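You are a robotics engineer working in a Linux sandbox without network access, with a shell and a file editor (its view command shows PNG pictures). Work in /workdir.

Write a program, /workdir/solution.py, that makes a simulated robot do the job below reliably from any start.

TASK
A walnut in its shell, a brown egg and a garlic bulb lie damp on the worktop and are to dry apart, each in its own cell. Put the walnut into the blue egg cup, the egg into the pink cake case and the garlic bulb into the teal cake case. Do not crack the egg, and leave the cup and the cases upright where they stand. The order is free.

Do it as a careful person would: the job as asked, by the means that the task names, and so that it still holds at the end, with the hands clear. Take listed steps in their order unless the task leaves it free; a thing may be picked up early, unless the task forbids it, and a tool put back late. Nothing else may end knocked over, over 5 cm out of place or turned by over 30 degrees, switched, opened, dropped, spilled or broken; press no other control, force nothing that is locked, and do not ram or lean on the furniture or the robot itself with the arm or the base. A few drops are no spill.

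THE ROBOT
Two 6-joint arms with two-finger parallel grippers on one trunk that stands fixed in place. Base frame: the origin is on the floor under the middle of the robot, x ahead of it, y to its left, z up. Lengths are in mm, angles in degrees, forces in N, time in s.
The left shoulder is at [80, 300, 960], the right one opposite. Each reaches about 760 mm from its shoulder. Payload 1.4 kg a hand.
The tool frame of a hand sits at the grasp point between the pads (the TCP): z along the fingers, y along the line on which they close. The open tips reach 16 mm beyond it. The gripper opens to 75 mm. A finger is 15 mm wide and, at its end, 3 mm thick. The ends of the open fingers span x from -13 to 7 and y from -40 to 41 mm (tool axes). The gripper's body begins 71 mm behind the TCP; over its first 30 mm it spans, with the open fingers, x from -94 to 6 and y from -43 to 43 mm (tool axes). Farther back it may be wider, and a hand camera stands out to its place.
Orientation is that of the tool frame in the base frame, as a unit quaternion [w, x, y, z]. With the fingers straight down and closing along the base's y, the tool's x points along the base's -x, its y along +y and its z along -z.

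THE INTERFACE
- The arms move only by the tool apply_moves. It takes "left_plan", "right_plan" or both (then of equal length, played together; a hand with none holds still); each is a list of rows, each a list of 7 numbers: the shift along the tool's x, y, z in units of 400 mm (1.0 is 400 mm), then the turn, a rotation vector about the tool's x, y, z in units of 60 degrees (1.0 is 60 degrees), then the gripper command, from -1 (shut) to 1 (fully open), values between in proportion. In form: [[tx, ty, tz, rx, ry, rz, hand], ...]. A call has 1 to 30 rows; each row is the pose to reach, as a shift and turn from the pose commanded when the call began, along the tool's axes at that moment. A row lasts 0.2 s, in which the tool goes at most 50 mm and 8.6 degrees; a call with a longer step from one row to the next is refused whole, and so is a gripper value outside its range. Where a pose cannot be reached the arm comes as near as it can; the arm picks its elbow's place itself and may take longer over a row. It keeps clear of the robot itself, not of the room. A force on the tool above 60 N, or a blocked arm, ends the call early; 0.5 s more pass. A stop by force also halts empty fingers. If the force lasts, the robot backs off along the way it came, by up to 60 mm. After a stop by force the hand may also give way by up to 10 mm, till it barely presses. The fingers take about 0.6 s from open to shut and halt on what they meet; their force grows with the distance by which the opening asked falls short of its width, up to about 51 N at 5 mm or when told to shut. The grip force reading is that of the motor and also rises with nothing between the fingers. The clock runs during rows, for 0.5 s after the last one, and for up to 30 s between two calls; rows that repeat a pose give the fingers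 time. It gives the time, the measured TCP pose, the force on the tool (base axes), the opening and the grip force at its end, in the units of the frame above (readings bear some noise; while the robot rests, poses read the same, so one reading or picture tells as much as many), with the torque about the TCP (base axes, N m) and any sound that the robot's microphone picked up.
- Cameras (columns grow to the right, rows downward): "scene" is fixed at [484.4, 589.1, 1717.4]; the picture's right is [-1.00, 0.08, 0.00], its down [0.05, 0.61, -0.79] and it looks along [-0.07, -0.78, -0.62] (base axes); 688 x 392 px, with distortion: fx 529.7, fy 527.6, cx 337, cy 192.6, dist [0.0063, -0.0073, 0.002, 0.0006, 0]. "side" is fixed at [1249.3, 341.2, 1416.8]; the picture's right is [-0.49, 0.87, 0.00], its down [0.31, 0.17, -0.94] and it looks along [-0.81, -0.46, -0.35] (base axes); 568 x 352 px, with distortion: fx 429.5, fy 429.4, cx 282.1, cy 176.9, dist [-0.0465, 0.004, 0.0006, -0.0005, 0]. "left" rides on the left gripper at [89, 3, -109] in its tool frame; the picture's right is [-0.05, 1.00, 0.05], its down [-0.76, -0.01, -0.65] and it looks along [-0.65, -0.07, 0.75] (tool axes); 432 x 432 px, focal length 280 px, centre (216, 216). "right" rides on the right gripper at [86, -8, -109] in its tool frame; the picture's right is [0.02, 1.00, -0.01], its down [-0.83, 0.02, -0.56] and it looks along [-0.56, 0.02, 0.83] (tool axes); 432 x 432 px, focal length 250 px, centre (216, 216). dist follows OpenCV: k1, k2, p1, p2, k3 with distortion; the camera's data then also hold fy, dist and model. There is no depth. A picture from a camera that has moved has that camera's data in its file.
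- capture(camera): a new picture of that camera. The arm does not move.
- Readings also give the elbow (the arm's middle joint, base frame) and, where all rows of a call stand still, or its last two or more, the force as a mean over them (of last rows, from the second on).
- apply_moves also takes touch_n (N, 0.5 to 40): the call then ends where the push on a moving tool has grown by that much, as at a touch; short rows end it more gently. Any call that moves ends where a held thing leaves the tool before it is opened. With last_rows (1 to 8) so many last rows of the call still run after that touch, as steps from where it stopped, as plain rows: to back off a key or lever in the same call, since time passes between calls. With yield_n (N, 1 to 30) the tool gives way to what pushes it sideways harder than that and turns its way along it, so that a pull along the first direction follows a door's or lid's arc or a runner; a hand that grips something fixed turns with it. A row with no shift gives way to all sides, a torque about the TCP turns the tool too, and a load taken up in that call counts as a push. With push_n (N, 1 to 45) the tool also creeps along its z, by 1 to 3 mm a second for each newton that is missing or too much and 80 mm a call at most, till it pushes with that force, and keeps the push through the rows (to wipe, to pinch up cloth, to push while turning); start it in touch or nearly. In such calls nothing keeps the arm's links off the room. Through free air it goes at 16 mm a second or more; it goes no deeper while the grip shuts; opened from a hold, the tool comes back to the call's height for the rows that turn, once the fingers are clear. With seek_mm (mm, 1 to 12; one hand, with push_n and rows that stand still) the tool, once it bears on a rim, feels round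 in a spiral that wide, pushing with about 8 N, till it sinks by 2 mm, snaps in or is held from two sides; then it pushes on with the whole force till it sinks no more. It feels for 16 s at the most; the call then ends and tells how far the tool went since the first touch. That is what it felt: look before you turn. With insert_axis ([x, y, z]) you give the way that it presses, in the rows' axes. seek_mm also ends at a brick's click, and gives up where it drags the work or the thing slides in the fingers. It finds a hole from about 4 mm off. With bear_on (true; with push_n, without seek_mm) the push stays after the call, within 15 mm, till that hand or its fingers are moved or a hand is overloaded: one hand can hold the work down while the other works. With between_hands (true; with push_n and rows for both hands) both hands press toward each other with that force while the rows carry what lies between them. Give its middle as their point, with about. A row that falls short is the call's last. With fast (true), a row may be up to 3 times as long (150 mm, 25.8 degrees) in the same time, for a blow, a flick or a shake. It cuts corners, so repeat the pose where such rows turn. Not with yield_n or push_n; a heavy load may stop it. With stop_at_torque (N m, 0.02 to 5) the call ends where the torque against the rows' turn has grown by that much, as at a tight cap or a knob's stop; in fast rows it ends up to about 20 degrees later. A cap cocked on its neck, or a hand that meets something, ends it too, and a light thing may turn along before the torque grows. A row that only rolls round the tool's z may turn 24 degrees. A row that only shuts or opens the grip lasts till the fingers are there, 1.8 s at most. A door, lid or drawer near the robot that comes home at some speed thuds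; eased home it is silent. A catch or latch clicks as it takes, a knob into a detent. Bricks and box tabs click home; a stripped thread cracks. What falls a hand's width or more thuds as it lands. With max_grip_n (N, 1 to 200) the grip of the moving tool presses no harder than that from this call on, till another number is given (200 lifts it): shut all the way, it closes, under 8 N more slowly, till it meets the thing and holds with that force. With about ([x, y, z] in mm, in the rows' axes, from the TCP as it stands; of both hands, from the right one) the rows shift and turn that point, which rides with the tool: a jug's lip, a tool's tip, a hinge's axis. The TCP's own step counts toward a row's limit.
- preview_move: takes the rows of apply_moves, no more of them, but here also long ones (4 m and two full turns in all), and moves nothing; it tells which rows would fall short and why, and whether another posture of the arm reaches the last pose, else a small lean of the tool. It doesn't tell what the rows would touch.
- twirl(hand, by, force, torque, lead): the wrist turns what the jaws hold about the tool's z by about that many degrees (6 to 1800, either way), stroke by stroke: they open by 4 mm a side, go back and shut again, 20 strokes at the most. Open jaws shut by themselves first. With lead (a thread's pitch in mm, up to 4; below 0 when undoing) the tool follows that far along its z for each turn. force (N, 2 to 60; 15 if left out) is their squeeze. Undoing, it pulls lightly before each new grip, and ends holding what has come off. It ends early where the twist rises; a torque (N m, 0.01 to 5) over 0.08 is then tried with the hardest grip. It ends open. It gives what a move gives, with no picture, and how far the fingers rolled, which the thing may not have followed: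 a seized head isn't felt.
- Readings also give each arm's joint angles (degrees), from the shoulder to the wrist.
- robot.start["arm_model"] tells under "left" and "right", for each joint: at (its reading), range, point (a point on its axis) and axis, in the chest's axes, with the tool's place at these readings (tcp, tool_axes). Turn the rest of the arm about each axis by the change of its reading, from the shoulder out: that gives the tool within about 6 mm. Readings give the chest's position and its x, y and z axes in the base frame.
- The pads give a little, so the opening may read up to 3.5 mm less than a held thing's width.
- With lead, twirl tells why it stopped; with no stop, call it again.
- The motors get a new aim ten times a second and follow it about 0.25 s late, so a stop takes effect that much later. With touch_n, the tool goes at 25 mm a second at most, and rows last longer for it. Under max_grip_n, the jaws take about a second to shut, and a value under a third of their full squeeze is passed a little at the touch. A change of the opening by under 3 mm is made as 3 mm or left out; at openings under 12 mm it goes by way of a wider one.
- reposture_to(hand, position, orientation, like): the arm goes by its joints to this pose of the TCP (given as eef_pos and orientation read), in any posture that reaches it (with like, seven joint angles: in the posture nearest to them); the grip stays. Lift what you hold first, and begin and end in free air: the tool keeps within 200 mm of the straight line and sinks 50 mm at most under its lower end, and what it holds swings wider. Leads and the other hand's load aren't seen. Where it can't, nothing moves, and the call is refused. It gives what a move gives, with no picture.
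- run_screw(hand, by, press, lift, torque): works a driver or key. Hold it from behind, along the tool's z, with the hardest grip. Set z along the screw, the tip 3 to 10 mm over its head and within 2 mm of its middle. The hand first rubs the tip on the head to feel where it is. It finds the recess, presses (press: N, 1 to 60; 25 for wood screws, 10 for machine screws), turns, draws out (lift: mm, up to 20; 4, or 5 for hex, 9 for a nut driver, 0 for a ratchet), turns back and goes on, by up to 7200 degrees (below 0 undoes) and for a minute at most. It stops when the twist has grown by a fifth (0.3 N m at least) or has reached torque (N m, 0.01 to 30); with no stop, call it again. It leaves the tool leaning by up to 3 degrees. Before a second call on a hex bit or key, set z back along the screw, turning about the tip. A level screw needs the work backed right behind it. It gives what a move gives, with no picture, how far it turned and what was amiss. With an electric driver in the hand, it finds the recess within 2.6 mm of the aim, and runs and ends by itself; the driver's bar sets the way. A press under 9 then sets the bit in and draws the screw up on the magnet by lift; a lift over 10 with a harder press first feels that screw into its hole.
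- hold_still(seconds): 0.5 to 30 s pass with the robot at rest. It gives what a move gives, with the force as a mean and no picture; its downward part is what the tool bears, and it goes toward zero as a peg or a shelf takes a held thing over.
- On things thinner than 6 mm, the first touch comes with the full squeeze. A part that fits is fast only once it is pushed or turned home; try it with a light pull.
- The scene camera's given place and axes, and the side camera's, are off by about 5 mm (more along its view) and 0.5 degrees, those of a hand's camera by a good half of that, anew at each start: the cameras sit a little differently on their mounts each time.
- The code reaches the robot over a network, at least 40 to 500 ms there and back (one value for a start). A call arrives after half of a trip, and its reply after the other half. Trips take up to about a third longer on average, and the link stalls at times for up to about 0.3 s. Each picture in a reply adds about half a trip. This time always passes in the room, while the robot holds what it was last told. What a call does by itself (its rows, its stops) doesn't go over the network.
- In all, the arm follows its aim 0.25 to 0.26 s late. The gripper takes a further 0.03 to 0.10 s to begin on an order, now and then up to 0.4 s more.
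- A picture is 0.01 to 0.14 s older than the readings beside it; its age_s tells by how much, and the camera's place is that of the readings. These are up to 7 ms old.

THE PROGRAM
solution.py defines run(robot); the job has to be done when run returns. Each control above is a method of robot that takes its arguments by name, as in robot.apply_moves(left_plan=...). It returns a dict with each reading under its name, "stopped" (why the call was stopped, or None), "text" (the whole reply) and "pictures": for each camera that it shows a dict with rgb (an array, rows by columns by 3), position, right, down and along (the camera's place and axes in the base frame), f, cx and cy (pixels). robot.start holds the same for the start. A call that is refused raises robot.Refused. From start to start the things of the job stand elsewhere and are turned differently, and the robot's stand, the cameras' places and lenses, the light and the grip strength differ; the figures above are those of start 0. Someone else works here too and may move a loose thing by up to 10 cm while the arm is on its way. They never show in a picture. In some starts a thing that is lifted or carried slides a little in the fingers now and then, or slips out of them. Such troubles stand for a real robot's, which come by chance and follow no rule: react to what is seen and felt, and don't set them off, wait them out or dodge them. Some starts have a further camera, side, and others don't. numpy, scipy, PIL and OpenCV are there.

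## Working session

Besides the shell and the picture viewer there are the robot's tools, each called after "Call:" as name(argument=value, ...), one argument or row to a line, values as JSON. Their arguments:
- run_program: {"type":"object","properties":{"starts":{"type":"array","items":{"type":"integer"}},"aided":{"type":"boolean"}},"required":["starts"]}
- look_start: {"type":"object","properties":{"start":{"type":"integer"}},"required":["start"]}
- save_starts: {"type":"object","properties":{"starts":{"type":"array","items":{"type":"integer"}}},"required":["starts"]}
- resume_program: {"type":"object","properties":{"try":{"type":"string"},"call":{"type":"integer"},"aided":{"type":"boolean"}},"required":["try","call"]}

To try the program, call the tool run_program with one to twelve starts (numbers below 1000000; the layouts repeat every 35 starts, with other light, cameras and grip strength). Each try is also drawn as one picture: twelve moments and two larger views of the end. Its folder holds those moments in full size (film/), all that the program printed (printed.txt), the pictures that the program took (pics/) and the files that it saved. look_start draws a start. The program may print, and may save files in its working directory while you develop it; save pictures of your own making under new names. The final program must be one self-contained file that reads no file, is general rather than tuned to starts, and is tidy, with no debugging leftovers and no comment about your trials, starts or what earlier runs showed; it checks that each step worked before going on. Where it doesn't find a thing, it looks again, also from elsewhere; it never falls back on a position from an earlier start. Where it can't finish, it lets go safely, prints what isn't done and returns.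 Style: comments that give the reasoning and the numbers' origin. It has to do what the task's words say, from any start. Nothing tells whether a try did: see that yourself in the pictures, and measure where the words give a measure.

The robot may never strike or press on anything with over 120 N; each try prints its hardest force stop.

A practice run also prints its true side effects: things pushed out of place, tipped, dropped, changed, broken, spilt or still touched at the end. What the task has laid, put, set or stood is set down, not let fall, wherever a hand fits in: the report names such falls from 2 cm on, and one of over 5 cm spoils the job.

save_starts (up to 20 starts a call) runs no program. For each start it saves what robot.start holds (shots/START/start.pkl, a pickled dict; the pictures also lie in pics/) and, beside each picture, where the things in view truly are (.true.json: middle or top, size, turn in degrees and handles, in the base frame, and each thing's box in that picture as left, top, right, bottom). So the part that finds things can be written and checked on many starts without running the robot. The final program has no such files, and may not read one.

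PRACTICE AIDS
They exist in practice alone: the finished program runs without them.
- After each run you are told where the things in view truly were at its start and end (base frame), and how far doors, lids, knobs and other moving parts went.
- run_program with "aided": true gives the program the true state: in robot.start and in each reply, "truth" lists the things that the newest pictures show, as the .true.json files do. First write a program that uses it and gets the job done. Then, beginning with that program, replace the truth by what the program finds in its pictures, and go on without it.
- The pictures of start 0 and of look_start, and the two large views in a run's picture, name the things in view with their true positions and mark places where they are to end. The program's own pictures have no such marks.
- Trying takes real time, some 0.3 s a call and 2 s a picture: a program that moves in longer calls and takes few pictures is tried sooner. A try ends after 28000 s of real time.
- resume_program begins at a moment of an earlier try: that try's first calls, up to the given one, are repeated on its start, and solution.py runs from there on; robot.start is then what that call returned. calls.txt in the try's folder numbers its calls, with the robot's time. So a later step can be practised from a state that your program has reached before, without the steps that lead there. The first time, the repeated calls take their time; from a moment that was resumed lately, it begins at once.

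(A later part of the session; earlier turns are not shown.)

```bash
cd /workdir && ls && wc -l src/*.py && cat src/10_things.py src/20_arm.py
```

```text
__pycache__
build.sh
col.py
dev.py
ed.py
exp.py
fing.py
fing2.py
glob.pkl
kin.py
kinfit.py
lg.sh
lib.py
meas.pkl
mont.py
old
per0.py
pics
reach.py
runs
search.py
shots
solution.py
src
start0
steps.pkl
summ.py
t1.py
t_body.py
t_err.py
t_ff.py
t_fric.py
t_glob.py
t_meas.py
t_mount.py
t_plan.py
t_replay.py
t_scene.py
t_set.py
t_set2.py
t_set3.py
v
vs.py
   79 src/10_things.py
   63 src/20_arm.py
  210 src/30_vision.py
   42 src/35_mount.py
  202 src/40_map.py
  279 src/50_plan.py
  166 src/60_move.py
  219 src/70_job.py
 1260 total
import copy
from dataclasses import dataclass

import cv2
import numpy as np
from scipy import linalg, ndimage
from scipy.spatial.transform import Rotation

UP = np.array([0.0, 0.0, 1.0])
HANDS = ("left", "right")
CAMERAS = ("scene", "side", *HANDS)

# ------------------------------------------------------------------ things

JOBS = {"walnut": "blue cup", "egg": "pink case", "garlic": "teal case"}
# Nominal sizes; each thing's own scale is fitted from the pictures. The loose
# things are ellipsoids (half length, half width, half height), the cells are
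# stacks of circles (radius, height over the worktop).
HALF_AXES = {"egg": (27.0, 20.8, 20.0), "walnut": (17.0, 14.3, 14.1),
             "garlic": (21.2, 21.2, 20.3)}
CASE = ((21.6, 0.5), (31.7, 28.5))
CIRCLES = {"pink case": CASE, "teal case": CASE,
           "blue cup": ((18.6, 0.5), (20.9, 24.0), (22.1, 46.3))}
NAMES = (*CIRCLES, *HALF_AXES)  # the least mistakable first
# Colour against the white worktop, in the plane of log(R/G) and log(G/B),
# which cancels cast and exposure: hue, its tolerance (degrees), least chroma.
COLOURS = {"walnut": (63, 24, 0.25), "egg": (38, 27, 0.18),
           "blue cup": (-128, 32, 0.22), "pink case": (-22, 30, 0.22),
           "teal case": (180, 25, 0.45)}
# Where a thing's middle goes between the pads: 8 to 10 mm behind the tips, so
# that it hangs well into its cell while the tips are still above the rim.
GRIP_POINT = {"walnut": (-1, 0, 8), "egg": (-1, 0, 6), "garlic": (-1, 0, 6)}
GRIP_FORCE = 16  # over twenty times an egg's weight, and half of what cracks it
LET_GO = 7.0  # the pads give by 1 mm, and the opening changes in steps of 3 mm or more


def length(v):
    return np.linalg.norm(v, axis=-1)


def unit(v):
    return v / np.maximum(length(v), 1e-9)[..., None]


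def disc(radius, step):
    """A grid of level offsets that fills a circle."""
    steps = step * np.arange(-(radius // step), radius // step + 1)
    grid = np.stack(np.meshgrid(steps, steps, [0.0]), -1).reshape(-1, 3)
    return grid[length(grid) <= radius]


def turn(rotation_vector):
    """Rotation matrices of rotation vectors in degrees."""
    return Rotation.from_rotvec(rotation_vector, degrees=True).as_matrix()


def turn_of(matrix):
    return Rotation.from_matrix(matrix).as_rotvec(degrees=True)


def half_height(name):
    return HALF_AXES[name][2] if name in HALF_AXES else CIRCLES[name][-1][1] / 2


def extent(name, directions, oval=(0.0, 0.0)):
    """How far the thing reaches from its middle along unit directions.

    oval is the cosine and sine of twice the long axis's heading. In this form
    the heading enters linearly, and (0, 0) stands for a heading not yet known.
    """
    x, y, z = np.moveaxis(directions, -1, 0)
    if name in CIRCLES:
        return np.max([r * np.hypot(x, y) + (h - half_height(name)) * z
                       for r, h in CIRCLES[name]], axis=0)
    a, b, c = np.square(HALF_AXES[name])
    lengthwise = oval[0] * (x * x - y * y) + oval[1] * 2 * x * y
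    return np.sqrt(np.abs((a + b) / 2 * (x * x + y * y) + (a - b) / 2 * lengthwise + c * z * z))


# -------------------------------------------------------- the arm's geometry

# Links as robot.start["arm_model"] gives them. The last two joint axes cross
# at WRIST (tool frame), so the inverse kinematics has a closed form.
SHOULDER_OUT, UPPER_ARM, FOREARM, FOREARM_BEND, WRIST_LINK = 20.0, 264.0, 252.25, 13.76, 74.0
WRIST = np.array([-44.0, 0.0, -166.3])
PIVOT = {"left": np.array([60.0, 300.0, 960.0]), "right": np.array([60.0, -300.0, 960.0])}
# Swing, shoulder, elbow (from straight on), wrist pitch, wrist yaw, roll.
JOINT_LOW = np.array([-148.0, -88.0, FOREARM_BEND + 4, -88.0, -88.0, -118.0])
JOINT_HIGH = np.array([148.0, 118.0, 175.0, 88.0, 88.0, 118.0])
LEAST_BEND = 10.0  # a straighter elbow gains under 2 mm, and its angle goes wild
OPEN = 75.0


def attitude(azimuth, tilt, roll):
    """Tool axes: fingers tilted from straight down toward an azimuth, then rolled."""
    angles = np.stack(np.broadcast_arrays(azimuth, 180.0 - np.asarray(tilt), roll), -1)
    return Rotation.from_euler("ZYZ", angles, degrees=True).as_matrix()


def forward(hand, joints):
    """TCP places and tool axes for rows of joint angles."""
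    swing, shoulder, elbow, pitch, yaw, roll = np.atleast_2d(joints).T
    lean = shoulder + elbow + pitch
    links = np.radians([shoulder, shoulder + elbow - FOREARM_BEND, lean])
    lengths = np.array([UPPER_ARM, FOREARM, WRIST_LINK])
    plane = turn(swing[:, None] * UP)
    in_plane = np.stack([SHOULDER_OUT + lengths @ np.sin(links), 0 * swing, lengths @ np.cos(links)], -1)
    axes = plane @ Rotation.from_euler("YXZ", np.c_[lean, yaw, roll], degrees=True).as_matrix()
    return PIVOT[hand] + np.einsum("nij,nj->ni", plane, in_plane) - axes @ WRIST, axes


def inverse(hand, places, axes, least_bend=0.0):
    """Joint angles for rows of poses, and by how many mm the arm is too short."""
    axes = np.reshape(axes, (-1, 3, 3))
    wrist = places + axes @ WRIST - PIVOT[hand]
    swing = np.degrees(np.arctan2(wrist[:, 1], wrist[:, 0]))
    m = turn(-swing[:, None] * UP) @ axes
    lean = np.arctan2(m[:, 0, 2], m[:, 2, 2]) % (2 * np.pi)
    yaw, roll = -np.arcsin(np.clip(m[:, 1, 2], -1, 1)), np.arctan2(m[:, 1, 0], m[:, 1, 1])
    out = np.hypot(wrist[:, 0], wrist[:, 1]) - SHOULDER_OUT - WRIST_LINK * np.sin(lean)
    up = wrist[:, 2] - WRIST_LINK * np.cos(lean)
    cos = (out ** 2 + up ** 2 - UPPER_ARM ** 2 - FOREARM ** 2) / (2 * UPPER_ARM * FOREARM)
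    bend = np.maximum(np.arccos(np.clip(cos, -1, 1)), np.radians(least_bend))
    span = FOREARM * np.sin(bend), UPPER_ARM + FOREARM * np.cos(bend)
    shoulder = np.arctan2(out, up) - np.arctan2(*span)
    elbow = bend + np.radians(FOREARM_BEND)
    joints = np.c_[swing, np.degrees([shoulder, elbow, lean - shoulder - elbow, yaw, roll]).T]
    return joints, np.hypot(out, up) - np.hypot(*span)


# A finger is a wedge: (z, least x, greatest x, thickness) of its sections in
# the tool frame, from the data sheet and its outline in the hand camera.
FINGER = np.array([(16, -5, 5, 3.0), (0, -16, 7, 4.5), (-16, -27, 7, 6.5),
                   (-38, -43, 8, 16.0), (-62, -60, 9, 25.0)])


def finger_corners(side, opening):
    """Corners of the sections of one finger (side -1 or 1): sections x 4 x 3."""
    return np.array([[(x, side * (opening / 2 + t), z) for x in (low, high) for t in (0, thickness)]
                     for z, low, high, thickness in FINGER])
```

```bash
cd /workdir && cat src/30_vision.py src/35_mount.py src/40_map.py
```

```text
# ------------------------------------------------------------------ pictures

class View:
    """One picture with its camera's pose and lens."""

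    def __init__(self, camera, picture):
        self.camera = camera
        self.origin = np.array(picture["position"], float)
        rows = [picture["right"], picture["down"], picture["along"]]
        self.axes = Rotation.from_matrix(np.transpose(rows)).as_matrix()
        # The given centre counts from the picture's corner, array indices
        # from the first pixel's middle: half a pixel apart.
        self.lens = np.array([[picture["f"], 0, picture["cx"] - 0.5],
                              [0, picture.get("fy", picture["f"]), picture["cy"] - 0.5], [0, 0, 1]])
        self.distortion = np.array(picture.get("dist", np.zeros(5)), float)
        self.rgb = cv2.GaussianBlur(np.asarray(picture["rgb"], np.float32), (0, 0), 0.8)
        # The added 8 grey levels keep the grain of dark parts from reading as colour.
        red, green, blue = np.moveaxis(np.log(self.rgb + 8), -1, 0)
        colour = np.dstack([red - green, green - blue, (red + green + blue) / 3])
        # The brighter half of a picture of this white kitchen is its white point.
        some = colour.reshape(-1, 3)[::7]
        self.colour = colour - np.median(some[some[:, 2] >= np.median(some[:, 2])], axis=0)
        self.hidden = np.zeros(self.rgb.shape[:2], np.uint8)

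    def project(self, points):
        """Pixels of base-frame points; far outside for those not before the lens."""
        local = (points - self.origin) @ self.axes
        x, y = np.moveaxis(local[..., :2] / np.maximum(local[..., 2:], 1e-3), -1, 0)
        k1, k2, p1, p2, k3 = self.distortion[:5]
        behind = (local[..., 2] < 5) | (x * x + y * y > 6)
        x, y = np.where(behind, 0, x), np.where(behind, 0, y)
        r2 = x * x + y * y
        radial = 1 + r2 * (k1 + r2 * (k2 + r2 * k3))
        bent = np.stack([x * radial + 2 * p1 * x * y + p2 * (r2 + 2 * x * x),
                         y * radial + p1 * (r2 + 2 * y * y) + 2 * p2 * x * y], -1)
        return np.where(behind[..., None], -1e4, bent * np.diag(self.lens)[:2] + self.lens[:2, 2])

    def rays(self, pixels):
        """Unit rays, in the camera's axes, through pixels."""
        flat = cv2.undistortPoints(np.reshape(pixels, (-1, 1, 2)).astype(float), self.lens, self.distortion)
        return unit(np.c_[flat[:, 0], np.ones(len(flat))])

    def shows(self, pixels):
        """Which pixels are in the picture and not behind the own gripper."""
        height, width = self.hidden.shape
        u, v = np.moveaxis(np.rint(pixels).astype(int), -1, 0)
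        inside = (u > 0) & (u < width - 1) & (v > 0) & (v < height - 1)
        return inside & (self.hidden[np.clip(v, 0, height - 1), np.clip(u, 0, width - 1)] == 0)

    def hide(self, points, grow=2):
        """Mark the convex outline of the points as showing nothing behind it."""
        pixels = self.project(np.reshape(points, (-1, 3)))
        pixels = pixels[pixels[:, 0] > -1e3]
        if len(pixels) > 2:
            hull = cv2.convexHull(np.rint(pixels).astype(np.int32))
            cv2.fillConvexPoly(self.hidden, hull, 1)
            cv2.polylines(self.hidden, [hull], True, 1, 2 * grow)

    def rim(self, name, middles, count, oval=(0.0, 0.0)):
        """Offsets from the thing's middle to a rough outline that faces the camera."""
        sight = unit(middles - self.origin)
        across = unit(np.cross(sight, UP))
        angles = np.linspace(0, 2 * np.pi, count, endpoint=False)[:, None]
        spokes = across[..., None, :] * np.cos(angles) + np.cross(sight, across)[..., None, :] * np.sin(angles)
        return spokes * extent(name, spokes, oval)[..., None]


def sample(image, pixels):
    at = [pixels[..., 1], pixels[..., 0]]
    return np.stack([ndimage.map_coordinates(image[..., k], at, order=1, mode="nearest") for k in range(3)], -1)


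def chroma(colour):
    return np.hypot(colour[..., 0], colour[..., 1])


def hue_error(colour, hue):
    return np.abs((np.degrees(np.arctan2(colour[..., 1], colour[..., 0])) - hue + 180) % 360 - 180)


def warmth(colour):
    """Yellowness; garlic has 0.05 to 0.15 more of it than the worktop beside it."""
    return 0.5 * colour[..., 0] + colour[..., 1]


def pale(colour):
    """Neither coloured nor as dark as the gripper: worktop, wall or garlic."""
    return (chroma(colour) < 0.3) & (colour[..., 2] > -1.15)


def has_colour(name, colour):
    if name == "garlic":
        return pale(colour)
    hue, tolerance, least = COLOURS[name]
    darkest = -2.4 if name in CIRCLES else -1.8
    return (hue_error(colour, hue) < tolerance) & (chroma(colour) > least) & (colour[..., 2] > darkest)


def match(view, name, middles):
    """Score, up to about 1, for the thing being at each of the places.

    Along 12 spokes its colour has to show inside the outline and end outside
    it, so size tells the egg from the walnut and both from woodwork.
    """
    middles = np.atleast_2d(middles)
    rings = np.array([0.3, 0.68, 1.4])[:, None, None, None]
    pixels = view.project(middles[:, None] + rings * view.rim(name, middles, 12))
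    colour, shown = sample(view.colour, pixels), view.shows(pixels)

    def mean(values, where):
        return (values * where).sum((0, 2)) / np.maximum(where.sum((0, 2)), 1)

    inner = np.stack([mean(colour[:2, ..., k], shown[:2]) for k in range(3)], -1)
    if name == "garlic":
        around = shown[2:] & pale(colour[2:])
        step = np.clip((warmth(colour[:2]) - warmth(colour[2:])) / 0.05, -1, 4)
        step = np.where(pale(colour[:2]), np.tanh(1.3 * step), -1)
        score = mean(step, around & shown[:2]) * np.minimum(1, (around & shown[:2]).sum((0, 2)) / 14)
        outer = np.stack([mean(colour[2:, ..., k], around) for k in range(3)], -1)
        score -= np.clip((hue_error(inner - outer, 62) - 20) / 40, 0, 1)
    else:
        own = has_colour(name, colour)
        score = mean(own[:2], shown[:2]) - mean(own[2:], shown[2:])
        score -= 0.15 * np.minimum(hue_error(inner, COLOURS[name][0]) / COLOURS[name][1], 2) ** 2
        score -= 0.15 * mean(~pale(colour[2:]), shown[2:])
    return score * np.clip(shown[:2].mean((0, 2)) * 2, 0, 1) * (0.9 + 0.1 * shown[:2].mean((0, 2)))


def search(view, name, middles, handicap=0.0):
    """The middle of the best scoring cluster among these places, and its score."""
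    pixels = view.project(middles)
    colour = sample(view.colour, pixels)
    likely = view.shows(pixels) & has_colour(name, colour)
    if not likely.any():
        return None, 0.0
    scores = match(view, name, middles[likely]) - np.broadcast_to(handicap, len(middles))[likely]
    middles, top = middles[likely], np.argmax(scores)
    near = (scores > scores[top] - 0.06) & (length(middles - middles[top]) < 20)
    return middles[near].mean(0), scores[top]


def search_across(view, name, middle, reach):
    """Search across the line of sight, up to reach mm from where the thing is expected."""
    sight = unit(middle - view.origin)
    across = unit(np.cross(sight, UP))
    return search(view, name, middle + disc(reach, 2.0) @ [across, np.cross(sight, across), sight])


def match_filled(view, thing, feet):
    """Score, up to 1, for the thing lying in its cell, and that upright at each of the feet.

    The thing's colour has to fill the middle of the cell's mouth, and the
    cell's colour has to run round the near half of the rim.
    """
    radius, top = CIRCLES[JOBS[thing]][-1]
    near = unit((view.origin - feet.mean(0)) * [1, 1, 0])
    rim = turn(np.linspace(-80, 80, 9)[:, None] * UP) @ near * (radius - 3) + (top - 4) * UP
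    shares = []
    for name, points in (thing, disc(7, 3.0) + top * UP), (JOBS[thing], rim):
        pixels = view.project(feet[:, None] + points)
        shown = view.shows(pixels)
        right = shown & has_colour(name, sample(view.colour, pixels))
        shares.append(right.sum(1) / np.maximum(shown.sum(1), 0.6 * len(points)))
    return np.minimum(*shares)


def outline(view, name, middle, oval):
    """Normals (camera axes) of the planes through the lens that graze the thing.

    The edge is sought on 72 spokes. Only the stretches against a plain
    background count, so a partly covered thing is still measured rightly.
    """
    centre = view.project(middle)
    spokes = view.project(middle + view.rim(name, middle, 72, oval)) - centre
    if length(spokes).max() > 150 or length(spokes).min() < 3:
        return np.empty((0, 3))
    way = unit(spokes)[:, None]
    shares = np.linspace(0.45 if name in CIRCLES else 0.65, 1.4, 100)
    pixels = centre + shares[:, None] * spokes[:, None]
    gap = 2.0 if length(spokes).mean() < 15 else 3.0
    inner, outer = sample(view.colour, pixels - gap * way), sample(view.colour, pixels + gap * way)
    slope = np.linalg.norm(sample(view.rgb, pixels + 0.7 * way) - sample(view.rgb, pixels - 0.7 * way), axis=-1)
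    before, after = sample(view.colour, pixels - 1.2 * way), sample(view.colour, pixels + 1.2 * way)
    if name == "garlic":
        fall = warmth(before - after)
        strength = pale(inner) * np.where(pale(outer), 500 * fall + 0.2 * slope * (fall > 0), slope)
        strength = ndimage.gaussian_filter1d(strength, 0.8, axis=0, mode="wrap")
    else:
        ends = ~has_colour(name, outer) | (chroma(outer) < 0.6 * chroma(inner))
        strength = slope + 200 * (chroma(before) - chroma(after))
        strength *= ndimage.uniform_filter1d(1.0 * (has_colour(name, inner) & ends), 3, axis=1)
    spoke, found = np.arange(72), strength.argmax(1)
    usual = ndimage.median_filter(found, 5, mode="wrap")
    found = np.where(np.abs(shares[found] - shares[usual]) > 0.06, usual, found)
    edge = pixels[spoke, found]
    good = (strength.max(1) > 6) & pale(outer[spoke, found])
    good &= view.shows(edge + gap * way[:, 0]) & view.shows(edge)
    rays = view.rays(edge)
    sight = view.rays(centre)[0]
    flat = rays / (rays @ sight)[:, None] - sight
    first = unit(flat[0])
    angles = np.linspace(0, 2 * np.pi, 24, endpoint=False)[:, None]
    directions = first * np.cos(angles) + np.cross(sight, first) * np.sin(angles)
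    reach = np.where(good, directions @ flat.T, -np.inf)
    # An outermost point at the end of a visible stretch is no true tangent.
    true = (good & np.roll(good, 1) & np.roll(good, -1))[reach.argmax(1)]
    true &= good[(directions @ unit(flat).T).argmax(1)] & (reach.max(1) >= (directions @ flat.T).max(1) - 0.003)
    return unit(directions[true] - reach.max(1)[true, None] * sight)


# Edges of a finger as the hand camera sees them: lines (x, distance from the
# pad, z) along the outer ridge, across the tip and along the pad's far side.
FINGER_EDGES = np.array([((8, 19.0, -46), (7, 9.2, -21)), ((7, 6.0, -12), (6, 3.5, 8)),
                         ((4.5, 2.2, 15.5), (4.5, 0.8, 15.5)), ((-8, 0, 12), (-36, 0, -28))])


def mount_error(view, place, axes, opening):
    """Where the hand camera truly sits (shift in tool axes), from the fingers' edges.

    None if too few edges stand out against the background.
    """
    rows, shifts = [], []
    for side in (-1, 1):
        lines = (FINGER_EDGES + [0, opening / 2, 0]) * [1, side, 1] @ axes.T + place
        points = np.concatenate([np.linspace(*line, 5) for line in lines])
        pixels = view.project(points)
        along = np.repeat(unit(view.project(lines[:, 1]) - view.project(lines[:, 0])), 5, axis=0)
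        outward = side * along[:, ::-1] * [-1, 1]

        def brightening(at, span):
            return (sample(view.rgb, at + span * outward) - sample(view.rgb, at - span * outward)).mean(-1)

        # A mount error of 10 mm moves a finger by some 18 pixels.
        grid = np.mgrid[-18:19, -18:19].reshape(2, -1).T
        whole = grid[np.tanh(brightening(pixels + grid[:, None], 1.5) / 80).sum(1).argmax()]
        steps = np.arange(-4, 4.01, 0.2)
        profile = brightening(pixels + whole + steps[:, None, None] * outward, 0.7)
        peak = np.maximum(profile - 0.6 * profile.max(0), 0) + 1e-9
        clear = profile.max(0) > 15
        motion = np.stack([view.project(points - axis) - pixels for axis in axes.T], -1)
        rows.append(np.einsum("ni,nij->nj", outward, motion)[clear])
        shifts.append((outward @ whole + steps @ peak / peak.sum(0))[clear])
        if clear.sum() < 16:
            return None
    rows, shifts = np.concatenate(rows), np.concatenate(shifts)
    weights = np.ones(len(shifts))
    for _ in range(8):
        error = np.linalg.solve(rows.T * weights @ rows + np.eye(3) / 25, rows.T * weights @ shifts)
        weights = 1 / (1 + (rows @ error - shifts) ** 2)
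    return error if weights.mean() > 0.6 else None


# ------------------------------------------------------------------- the map

# Spreads of what is unknown. A fixed camera is off by 5 mm and 0.5 degrees.
# The 2 to 6 degrees by which a hand is off are put down to its joints: a part
# that stays, a part that drifts over 40 degrees of posture, and some play.
FIXED_SPREAD = np.array([6.0, 6.0, 6.0, 0.7, 0.7, 0.7])
JOINT_SPREAD = np.array([1.0, 1.5, 1.5, 3.0, 2.0, 2.0])
JOINT_DRIFT, DRIFT_SPAN, JOINT_PLAY = 0.6, 40.0, 0.12
# The search for the worktop begins 50 mm under the shoulders.
TABLE_GUESS, TABLE_SPREAD, SCALE_SPREAD = 910.0, 15.0, 0.025
BLUR_SPREAD = 0.0015  # radians, half a pixel: blur shifts all edges of a camera alike
# A thing counts as moved where that lowers the fit's sum of squares this much.
MOVE_EVIDENCE = 40.0


class Map:
    """The things' places and the cameras' errors, fitted together to all outlines.

    A shot is a camera pose as read: six joint angles for a hand camera, place
    and rotation vector for a fixed one. A stay is a thing from one move of it
    to the next, so pictures from before a move still tell the cameras' errors.
    """

    def __init__(self):
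        self.mounts = {}
        self.cameras, self.shots = [], np.empty((0, 6))
        self.kinds, self.stays, self.outlines = [], {}, {}
        self.fit = {"table": np.zeros((1, 1)), "scale": np.zeros((len(NAMES), 1)),
                    "blur": np.zeros((len(CAMERAS), 1)), "stay": np.empty((0, 4)),
                    "error": np.empty((0, 6))}
        self.held, self.placed, self.refuted = None, set(), []

    @property
    def table(self):
        return TABLE_GUESS + self.fit["table"][0, 0]

    def scale(self, name):
        return 1 + self.fit["scale"][NAMES.index(name), 0]

    def foot(self, name):
        return np.append(self.fit["stay"][self.stays[name], :2], self.table)

    def middle(self, name):
        return self.foot(name) + self.scale(name) * half_height(name) * UP

    def oval(self, name):
        oval = self.fit["stay"][self.stays[name], 2:] if name in self.stays else np.zeros(2)
        return oval / max(1.0, length(oval))

    def width(self, name, directions):
        return 2 * self.scale(name) * extent(name, directions, self.oval(name))

    def sought(self):
        """The things that should stand on the worktop."""
        return [name for name in NAMES if name != self.held and name not in self.placed]

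    def filled(self, cell):
        return any(JOBS[thing] == cell for thing in self.placed)

    def astray(self, places):
        """How far places lie beyond the known free worktop: 30 mm round where things have stood."""
        ways = turn(np.arange(0, 360, 15)[:, None] * UP)[:, :2, 0].T
        return np.maximum((places[:, :2] @ ways - (self.fit["stay"][:, :2] @ ways).max(0)).max(1) - 30, 0)

    def begin_stay(self, name, place):
        self.stays[name] = len(self.kinds)
        self.kinds.append(NAMES.index(name))
        self.fit["stay"] = np.vstack([self.fit["stay"], [*place[:2], 0, 0]])

    def camera_poses(self, camera, shots):
        if camera not in HANDS:
            return shots[:, :3], turn(shots[:, 3:])
        places, axes = forward(camera, shots)
        return places + axes @ self.mounts[camera][0], axes @ self.mounts[camera][1]

    def likeness(self, camera, shots):
        """Covariances, 6 x given x stored, of these shots' errors with the stored ones'."""
        same = np.array([other == camera for other in self.cameras])
        if camera not in HANDS:
            return FIXED_SPREAD[:, None, None] ** 2 * np.tile(same, (len(shots), 1))
        near = np.exp(-0.5 * (length(shots[:, None] - self.shots) / DRIFT_SPAN) ** 2)
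        return (JOINT_SPREAD[:, None, None] ** 2 + JOINT_DRIFT ** 2 * near) * same

    def error_stiffness(self):
        rows = [self.likeness(camera, shot[None]) for camera, shot in zip(self.cameras, self.shots)]
        return np.linalg.inv(np.concatenate(rows, axis=1) + JOINT_PLAY ** 2 * np.eye(len(rows)))

    def error(self, camera, shots):
        """True minus read, as expected from the shots so far."""
        if camera not in self.cameras:
            return np.zeros_like(shots)
        pull = np.einsum("jmn,nj->jm", self.error_stiffness(), self.fit["error"])
        return np.einsum("jkm,jm->kj", self.likeness(camera, np.atleast_2d(shots)), pull).reshape(shots.shape)

    def misfit(self, fit, owners, normals):
        """By how many standard deviations each grazing plane misses its thing."""
        origins, axes = np.zeros((len(self.shots), 3)), np.zeros((len(self.shots), 3, 3))
        for camera in set(self.cameras):
            own = np.array(self.cameras) == camera
            origins[own], axes[own] = self.camera_poses(camera, (self.shots + fit["error"])[own])
        kind, shot = owners["scale"], owners["error"]
        (table,), (scale,), (blur,), (x, y, *oval), _ = (fit[key][owners[key]].T for key in fit)
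        normals = np.einsum("nij,nj->ni", axes[shot], normals)
        feet = np.c_[x, y, TABLE_GUESS + table] - origins[shot]
        reach = np.choose(kind, [extent(n, normals, oval) + half_height(n) * normals[:, 2] for n in NAMES])
        # An edge is good to about a pixel; the garlic is lumpy besides.
        spread = np.hypot(np.where(kind == NAMES.index("garlic"), 1.8, 0.5), 0.003 * length(feet))
        return ((normals * feet).sum(1) + (1 + scale) * reach + blur * length(feet)) / spread

    def solve(self):
        """Gauss-Newton with an ever narrower Cauchy loss; gives the remaining cost."""
        shot, stay = np.repeat(list(self.outlines), [len(n) for n in self.outlines.values()], axis=0).T
        owners = {"table": 0 * shot, "scale": np.array(self.kinds)[stay], "stay": stay, "error": shot,
                  "blur": np.array([CAMERAS.index(camera) for camera in self.cameras])[shot]}
        data = owners, np.concatenate(list(self.outlines.values()))
        errors = np.einsum("jmn,jk->mjnk", self.error_stiffness(), np.eye(6)).reshape(self.shots.size, -1)
        prior = linalg.block_diag(TABLE_SPREAD ** -2, np.eye(len(NAMES)) / SCALE_SPREAD ** 2,
                                  np.eye(len(CAMERAS)) / BLUR_SPREAD ** 2,
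                                  np.diag([0, 0, 2.0, 2.0] * len(self.kinds)), errors)
        values = np.concatenate([part.ravel() for part in self.fit.values()])
        for width in (30.0, 8.0, 3.0, 1.0, 1.0, 1.0):
            misses, blocks = self.misfit(self.fit, *data), []
            for key, part in self.fit.items():
                block = np.zeros((len(misses), *part.shape))
                for column, nudge in enumerate(1e-4 * np.eye(part.shape[1])):
                    nudged = self.misfit({**self.fit, key: part + nudge}, *data)
                    block[np.arange(len(misses)), owners[key], column] = (nudged - misses) / 1e-4
                blocks.append(block.reshape(len(misses), -1))
            slopes = np.hstack(blocks)
            weighted = slopes.T / (1 + (misses / width) ** 2)
            values -= np.linalg.solve(weighted @ slopes + prior + 1e-4 * np.eye(len(values)),
                                      weighted @ misses + prior @ values)
            parts = np.split(values.copy(), np.cumsum([part.size for part in self.fit.values()]))
            self.fit = {key: new.reshape(old.shape) for (key, old), new in zip(self.fit.items(), parts)}
        return np.log1p(self.misfit(self.fit, *data) ** 2).sum() + values @ prior @ values

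    def find(self, view, name):
        """Where the picture shows the thing on the worktop, or None."""
        if name in self.stays:
            centre = self.middle(name)
            if view.shows(view.project(centre + 0.5 * view.rim(name, centre, 8))).sum() < 5:
                return None
            radius = 130  # as far as it may be moved, and the map's error
        else:
            # The things lie together, within the arms' reach.
            feet = [self.foot(other) for other in self.stays] or [[400.0, 0.0, self.table]]
            centre, radius = np.mean(feet, axis=0) + half_height(name) * UP, 520 if self.stays else 1000
        spots = centre + disc(radius, 5.0)
        taken = [self.middle(other) for other in self.stays if other != name]
        for place in taken + [place for other, place in self.refuted if other == name]:
            spots = spots[length((spots - place)[:, :2]) > 36]
        middle, score = search(view, name, spots, 0.15 * (length(spots - centre) / radius) ** 2)
        return search_across(view, name, middle, 8)[0] if score > 0.6 else None

    def shows_placed(self, view, thing):
        """Whether the picture shows the thing in its cell, within 12 mm of where that stood."""
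        cell = JOBS[thing]
        return cell in self.stays and match_filled(view, thing, self.foot(cell) + disc(12, 2.0)).max() > 0.75

    def take_in(self, view, shot, names):
        """Seek these things in the picture and refit; gives the names of those seen."""
        error = self.error(view.camera, shot)
        (view.origin,), (view.axes,) = self.camera_poses(view.camera, (shot + error)[None])
        known = sorted(self.stays, key=lambda name: length(self.middle(name) - view.origin))
        seen, robot_mask = {}, view.hidden.copy()
        for name in known + [name for name in names if name not in self.stays]:
            middle = self.find(view, name) if name in names and not self.filled(name) else None
            if middle is not None:
                normals = outline(view, name, middle, self.oval(name))
                if len(normals) >= 9:
                    seen[name] = middle, normals
                    if name not in self.stays:
                        self.begin_stay(name, middle)
            if name in self.stays:
                middle = self.middle(name) if middle is None else middle
                view.hide(middle + view.rim(name, middle, 16, self.oval(name)), 1)
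        view.hidden = robot_mask
        if not seen:
            return set()
        if view.camera in HANDS or view.camera not in self.cameras:
            self.cameras.append(view.camera)
            self.shots = np.vstack([self.shots, shot])
            self.fit["error"] = np.vstack([self.fit["error"], error])
        index = max(k for k, camera in enumerate(self.cameras) if camera == view.camera)

        def suppose(moved):
            trial = copy.deepcopy(self)
            for name, (middle, normals) in seen.items():
                if name in moved:
                    trial.begin_stay(name, middle)
                trial.outlines[index, trial.stays[name]] = normals
            return trial.solve() + MOVE_EVIDENCE * len(moved), moved, trial

        best = suppose([])
        surprise = {name: length(seen[name][0] - self.middle(name)) for name in seen}
        for name in sorted(seen, key=surprise.get, reverse=True):
            if surprise[name] > 4:
                best = min(best, suppose(best[1] + [name]), key=lambda guess: guess[0])
        self.__dict__.update(best[2].__dict__)
        return set(seen)
```

```bash
cd /workdir && cat src/50_plan.py
```

```text
# ------------------------------------------------------------------ planning

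# Bounds of the azimuth (from straight outward), tilt and roll. Leaning outward
# keeps the hand's body on the robot's side, away from what stands at the wall.
ATTITUDES = [(-60, 60), (5, 85), (-115, 115)]
READY = 55.0  # the open tips clear the egg's top from this far out
LIFT = 11.0  # things are carried low: an egg hardly survives a fall of 25 mm
RANDOM = np.random.default_rng(0)


class Setback(Exception):
    """A step did not work out; the message says what was seen or felt."""


def minimise(cost, bounds, start=None, count=1500):
    """Random search of a box, then ever closer round the best choices."""
    low, high = np.transpose(bounds)
    choices = RANDOM.uniform(low, high, (count, len(low))) if start is None else start[None]
    for spread in np.geomspace(0.15 if start is None else 0.04, 0.006, 10):
        best = choices[np.argsort(cost(choices))[:8]]
        nudges = RANDOM.normal(size=(count // 6, len(low))) * spread * (high - low)
        choices = np.vstack([best, np.clip(RANDOM.choice(best, len(nudges)) + nudges, low, high)])
    return choices[np.argmin(cost(choices))]


def lack(value, least):
    return np.maximum(least - value, 0)


def rotate(axes, vectors):
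    return (axes @ vectors[..., None])[..., 0]


def slope(axes):
    """By how many degrees the pads lean from upright."""
    return np.degrees(np.arcsin(np.abs(axes[..., 2, 1])))


def way_out(axes):
    """Half up, half back along the fingers, and parallel to the pads."""
    return rotate(axes, unit((axes[..., 2, :] - UP) * [1, 0, 1]))


def hand_spheres(lens, lens_axes):
    """Spheres that cover a hand: centre in the tool frame, radius, side of the finger."""
    corners = finger_corners(1, 0)
    edges = [np.linspace(corners[k], corners[k + 1], count, endpoint=False).reshape(-1, 3)
             for k, count in enumerate((2, 2, 2, 1))]
    finger = [(np.concatenate(edges), 0), (np.linspace((-84, 13, -62), (-3, 13, -62), 5), 15)]
    parts = [(points * [1, side, 1], radius, side) for points, radius in finger for side in (-1, 1)]
    parts += [(np.linspace((x, -34, -78), (x, 34, -78), 4), 12, 0) for x in (-85, -3)]
    # The wrist, the camera's bracket, and the camera, a cube of about 23 mm.
    parts += [(np.linspace((WRIST[0], 0, -105), WRIST, 3), 33, 0),
              (np.linspace((-5, 0, -115), lens, 5, endpoint=False), 9, 0),
              ([lens - 12 * lens_axes[:, 2]], 17.5, 0)]
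    return np.array([(*point, radius, side) for points, radius, side in parts for point in points])


@dataclass
class Aim:
    """A hand pose tied to a thing: offset (tool frame) goes to shift from its foot."""
    name: str
    shift: np.ndarray
    axes: np.ndarray
    offset: np.ndarray
    choice: np.ndarray

    def pose(self, world, out=0.0, up=0.0):
        place = world.foot(self.name) + self.shift - rotate(self.axes, self.offset)
        return place + out * way_out(self.axes) + up * UP, self.axes


@dataclass
class Load:
    """A held thing: its middle in the tool frame, and the tool's axes when it was gripped."""
    name: str
    offset: np.ndarray
    axes: np.ndarray
    oval: np.ndarray

    def spheres(self):
        """One sphere at each end, in the form of hand_spheres."""
        half_length, _, radius = HALF_AXES[self.name]
        heading = np.arctan2(self.oval[1], self.oval[0]) / 2
        end = (half_length - radius) * np.array([np.cos(heading), np.sin(heading), 0]) @ self.axes
        return [(*(self.offset + sign * end), radius, 0) for sign in (-1, 1)]


class Planner:
    """Chooses one arm's poses and paths. It reckons in true poses, not readings."""

    def __init__(self, world, hand):
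        self.world, self.hand = world, hand

    def readings(self, places, axes):
        """The joint readings that give these poses, and how many mm the arm lacks."""
        joints, short = inverse(self.hand, places, axes, LEAST_BEND)
        return joints - self.world.error(self.hand, joints - self.world.error(self.hand, joints)), short

    def strain(self, places, axes):
        """By how many mm and degrees poses are out of range; 2 degrees are kept for friction."""
        joints, short = self.readings(places, axes)
        return short + (lack(joints, JOINT_LOW + 2) + lack(JOINT_HIGH - 2, joints)).sum(1)

    def spheres(self, places, axes, opening, load=None):
        places, axes = np.reshape(places, (-1, 3)), np.reshape(axes, (-1, 3, 3))
        spheres = np.vstack([hand_spheres(*self.world.mounts[self.hand]), *(load.spheres() if load else [])])
        local = spheres[:, :3] + np.multiply.outer(opening, spheres[:, 4:] * [0, 0.5, 0])
        points = places[:, None] + local @ axes.transpose(0, 2, 1)
        # The forearm lies above the line from the wrist to the shoulder.
        wrist = places + axes @ WRIST
        forearm = wrist[:, None] + np.array([[50], [100], [150]]) * unit(PIVOT[self.hand] - wrist)[:, None]
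        return np.hstack([points, forearm]), np.append(spheres[:, 3], [33, 33, 33])

    def gaps(self, places, axes, opening, load=None, ignore=None):
        """The hand's least distances from the worktop and from the things on it.

        A cell counts as solid: fingers that open inside it wedge there.
        """
        world = self.world
        points, radii = self.spheres(places, axes, opening, load)
        x, y, z = np.moveaxis(points - world.table * UP, -1, 0).astype(np.float32, order="C")
        nearest = np.full(z.shape, 1e3, np.float32)
        for name in set(world.stays) - {ignore}:
            size = CIRCLES[name][-1] if name in CIRCLES else (HALF_AXES[name][0], 2 * half_height(name))
            (radius, top), foot = np.float32(world.scale(name) * np.array(size)), np.float32(world.foot(name))
            # What lies in a cell stands up to 20 mm over its rim.
            side, above = np.sqrt((x - foot[0]) ** 2 + (y - foot[1]) ** 2) - radius, z - top - 20 * world.filled(name)
            gap = np.where((side > 0) & (above > 0), np.sqrt(side ** 2 + above ** 2), np.maximum(side, above))
            nearest = np.minimum(nearest, gap)
        return np.array([(z - radii).min(1), (nearest - radii).min(1)])

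    def aim(self, name, shift, offset, choice):
        x, y, _ = (self.world.foot(name) + shift - PIVOT[self.hand]).T
        azimuth, tilt, roll = choice[..., :3].T
        return Aim(name, shift, attitude(np.degrees(np.arctan2(y, x)) + azimuth, tilt, roll), offset, choice)

    def outward(self, name):
        return unit((self.world.foot(name) - PIVOT[self.hand]) * [1, 1, 0])

    def awkwardness(self, aim, out=READY):
        """Costs: high for being out of range, small for a stretched elbow and an odd attitude."""
        pose = aim.pose(self.world)
        bend = self.readings(*pose)[0][:, 2] - FOREARM_BEND
        return (10 * (self.strain(*pose) + self.strain(*aim.pose(self.world, out))) + (lack(bend, 30) / 15) ** 2
                + (((aim.choice[:, :3] - [0, 32, 0]) / [30, 25, 70]) ** 2).sum(1))

    def look(self, name, margin, azimuth=0.0):
        """A steep view of the thing from 240 mm, with the hand margin mm clear of everything."""
        def aim_of(choice):
            return self.aim(name, half_height(name) * UP, choice[..., 3:], choice)

        def cost(choices):
            aim = aim_of(choices)
            sight = rotate(aim.axes, aim.offset - self.world.mounts[self.hand][0])
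            return (self.awkwardness(aim, 0) + lack(self.gaps(*aim.pose(self.world), OPEN).min(0), margin)
                    + ((choices[:, 0] - azimuth) / 10) ** 2 + lack(choices[:, 1], 28)
                    + ((length(sight) - 240) / 40) ** 2 + 8 * unit(sight)[:, 2])

        return aim_of(minimise(cost, ATTITUDES + [(-10, 15), (0, 0), (80, 200)]))

    def room(self, aim, opening, ignore):
        """The least gaps on the way in to the aim."""
        return np.min([self.gaps(*aim.pose(self.world, out), opening, ignore=ignore)
                       for out in (0, 25, READY)], axis=0)

    def check(self, aim, opening, ignore):
        """Refuse an aim that is merely the least bad one."""
        if self.strain(*aim.pose(self.world)) > 3:
            raise Setback(f"the {aim.name} is beyond the {self.hand} arm's reach")
        if np.any(self.room(aim, opening, ignore)[:, 0] < (-3, 4)):
            raise Setback(f"there is no room for the hand at the {aim.name}")

    def grasp(self, thing, earlier=None):
        """A grip across the thing's short axis, and the opening with which to go for it.

        Far out the hand has to lie flat and roll to keep its camera off the
        worktop. The lower finger then only fits in close beside the thing, so
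        the play at each pad is chosen too.
        """
        world = self.world

        def aim_of(choice):
            x, z, first_play, second_play = choice[..., 3:].T
            offset = np.stack([x, (first_play - second_play) / 2, z], -1)
            aim = self.aim(thing, world.middle(thing) - world.foot(thing), offset, choice)
            return aim, np.minimum(world.width(thing, aim.axes[..., 1]) + first_play + second_play, OPEN)

        def cost(choices):
            aim, opening = aim_of(choices)
            above, beside = self.room(aim, opening, thing)
            return (self.awkwardness(aim) + 2 * lack(above, 2.5) + 10 * lack(above, 0)
                    + lack(beside, 16) + 3 * lack(beside, 9) + (slope(aim.axes) / 14) ** 2
                    + 10 * world.width(thing, aim.axes[..., 1]) / HALF_AXES[thing][1]
                    + (length(aim.offset - GRIP_POINT[thing]) / 1.5) ** 2 + (15 / choices[:, 5:]).sum(1))

        bounds = ATTITUDES + [(-5, 7), (2, 11), (2, 11), (2, 11)]
        aim, opening = aim_of(minimise(cost, bounds, earlier and earlier.choice))
        self.check(aim, opening, thing)
        return aim, opening

    def release(self, load, cell, width, earlier=None):
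        """The lowest pose over the cell's middle with the fingers 2.5 mm clear of its rim."""
        def aim_of(choice):
            aim = self.aim(cell, choice[..., 3:4] * UP - choice[..., 4:] * self.outward(cell), load.offset, choice)
            # From between leaning pads the thing rolls off the lower one, by 5 mm at 30 degrees.
            aim.shift = aim.shift - 12 * aim.axes[..., 2, 1:2] * aim.axes[..., 1] * [1, 1, 0]
            return aim

        def cost(choices):
            aim = aim_of(choices)
            height, short = choices[:, 3:].T
            gap = self.gaps(*aim.pose(self.world), width + LET_GO).min(0)
            return (self.awkwardness(aim) + 8 * lack(gap, 2.5) + lack(self.room(aim, width + LET_GO, cell)[1], 14)
                    + lack(choices[:, 1], 28) + (slope(aim.axes) / 26) ** 4
                    + height / 2 + lack(55, height) + (short / 2.5) ** 2)

        rim = 2 * half_height(cell)
        aim = aim_of(minimise(cost, ATTITUDES + [(rim + 6, rim + 38), (0, 8)], earlier and earlier.choice))
        self.check(aim, width + LET_GO, cell)
        return aim

    def rest(self, load, middle, width):
        """A pose that sets the load down near middle, within easy reach and with room all round."""
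        world, anchor = self.world, next(iter(self.world.stays))

        def aim_of(choice):
            aim = self.aim(anchor, (middle + choice[..., 3:] - world.foot(anchor)) * [1, 1, 0], load.offset, choice)
            depth = world.scale(load.name) * extent(load.name, aim.axes[..., 2, :] @ load.axes.T, load.oval)
            aim.shift = aim.shift + (depth[..., None] + 1) * UP
            return aim

        def cost(choices):
            aim = aim_of(choices)
            spots = world.foot(anchor) + aim.shift
            above, beside = self.gaps(*aim.pose(world), width + LET_GO)
            return (self.awkwardness(aim) + 3 * lack(above, 2) + lack(beside, 45) / 2 + world.astray(spots)
                    + (slope(aim.axes) / 10) ** 2 + lack(570, length(spots - PIVOT[self.hand])) / 10
                    + length(choices[:, 3:]) / 25)

        return aim_of(minimise(cost, ATTITUDES + [(-220, 220), (-220, 220), (0, 0)]))

    def path(self, start, end, opening, load, margin):
        """Joint waypoints from one reading to another.

        The empty hand goes over what stands in its way; a load stays low and
        rather goes round.
        """
        line = np.linspace(start, end, 25)
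        straight, axes = forward(self.hand, line + self.world.error(self.hand, line))
        aside = np.sin(np.linspace(0, np.pi, 25))[:, None] * unit(np.cross(straight[-1] - straight[0], UP))
        ends = self.gaps(straight[[0, -1]], axes[[0, -1]], opening, load)
        margins = np.array([[LIFT if load else margin], [margin]])

        def track(bend):
            places = straight + bend * aside
            # A degree of turn moves the camera by 1.5 mm.
            steps = length(np.diff(places[:, :2], axis=0)) + 1.5 * length(line[1, 3:] - line[0, 3:])
            run = np.r_[0, np.cumsum(steps)]
            apart = np.abs(run - run[:, None])
            # The margins grow from what the two ends have.
            wanted = np.minimum((ends[..., None] - 0.5 + 0.4 * apart[[0, -1]]).min(1), margins)
            if load:
                places[1:-1, 2] = self.world.table + half_height(load.name)
            for _ in range(50):
                joints = np.clip(inverse(self.hand, places, axes, LEAST_BEND)[0], JOINT_LOW, JOINT_HIGH)
                crowded = lack(self.gaps(*forward(self.hand, joints), opening, load), wanted).max(0)[1:-1]
                if not crowded.any():
                    break
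                places[1:-1, 2] += np.where(crowded > 0, np.maximum(crowded, 2), 0)
            places[:, 2] = (places[:, 2] - 0.9 * apart).max(1)  # ramps instead of steps
            high = lack(self.world.table + 45, places[1:, 2])
            return steps @ (1 + high / 4 + self.world.astray(places[1:])), places

        tracks = map(track, (0, 35, -35, 70, -70, 110, -110) if load else [0])
        joints = self.readings(min(tracks, key=lambda found: found[0])[1], axes)[0]
        return np.clip(np.vstack([joints, end]), JOINT_LOW, JOINT_HIGH)
```

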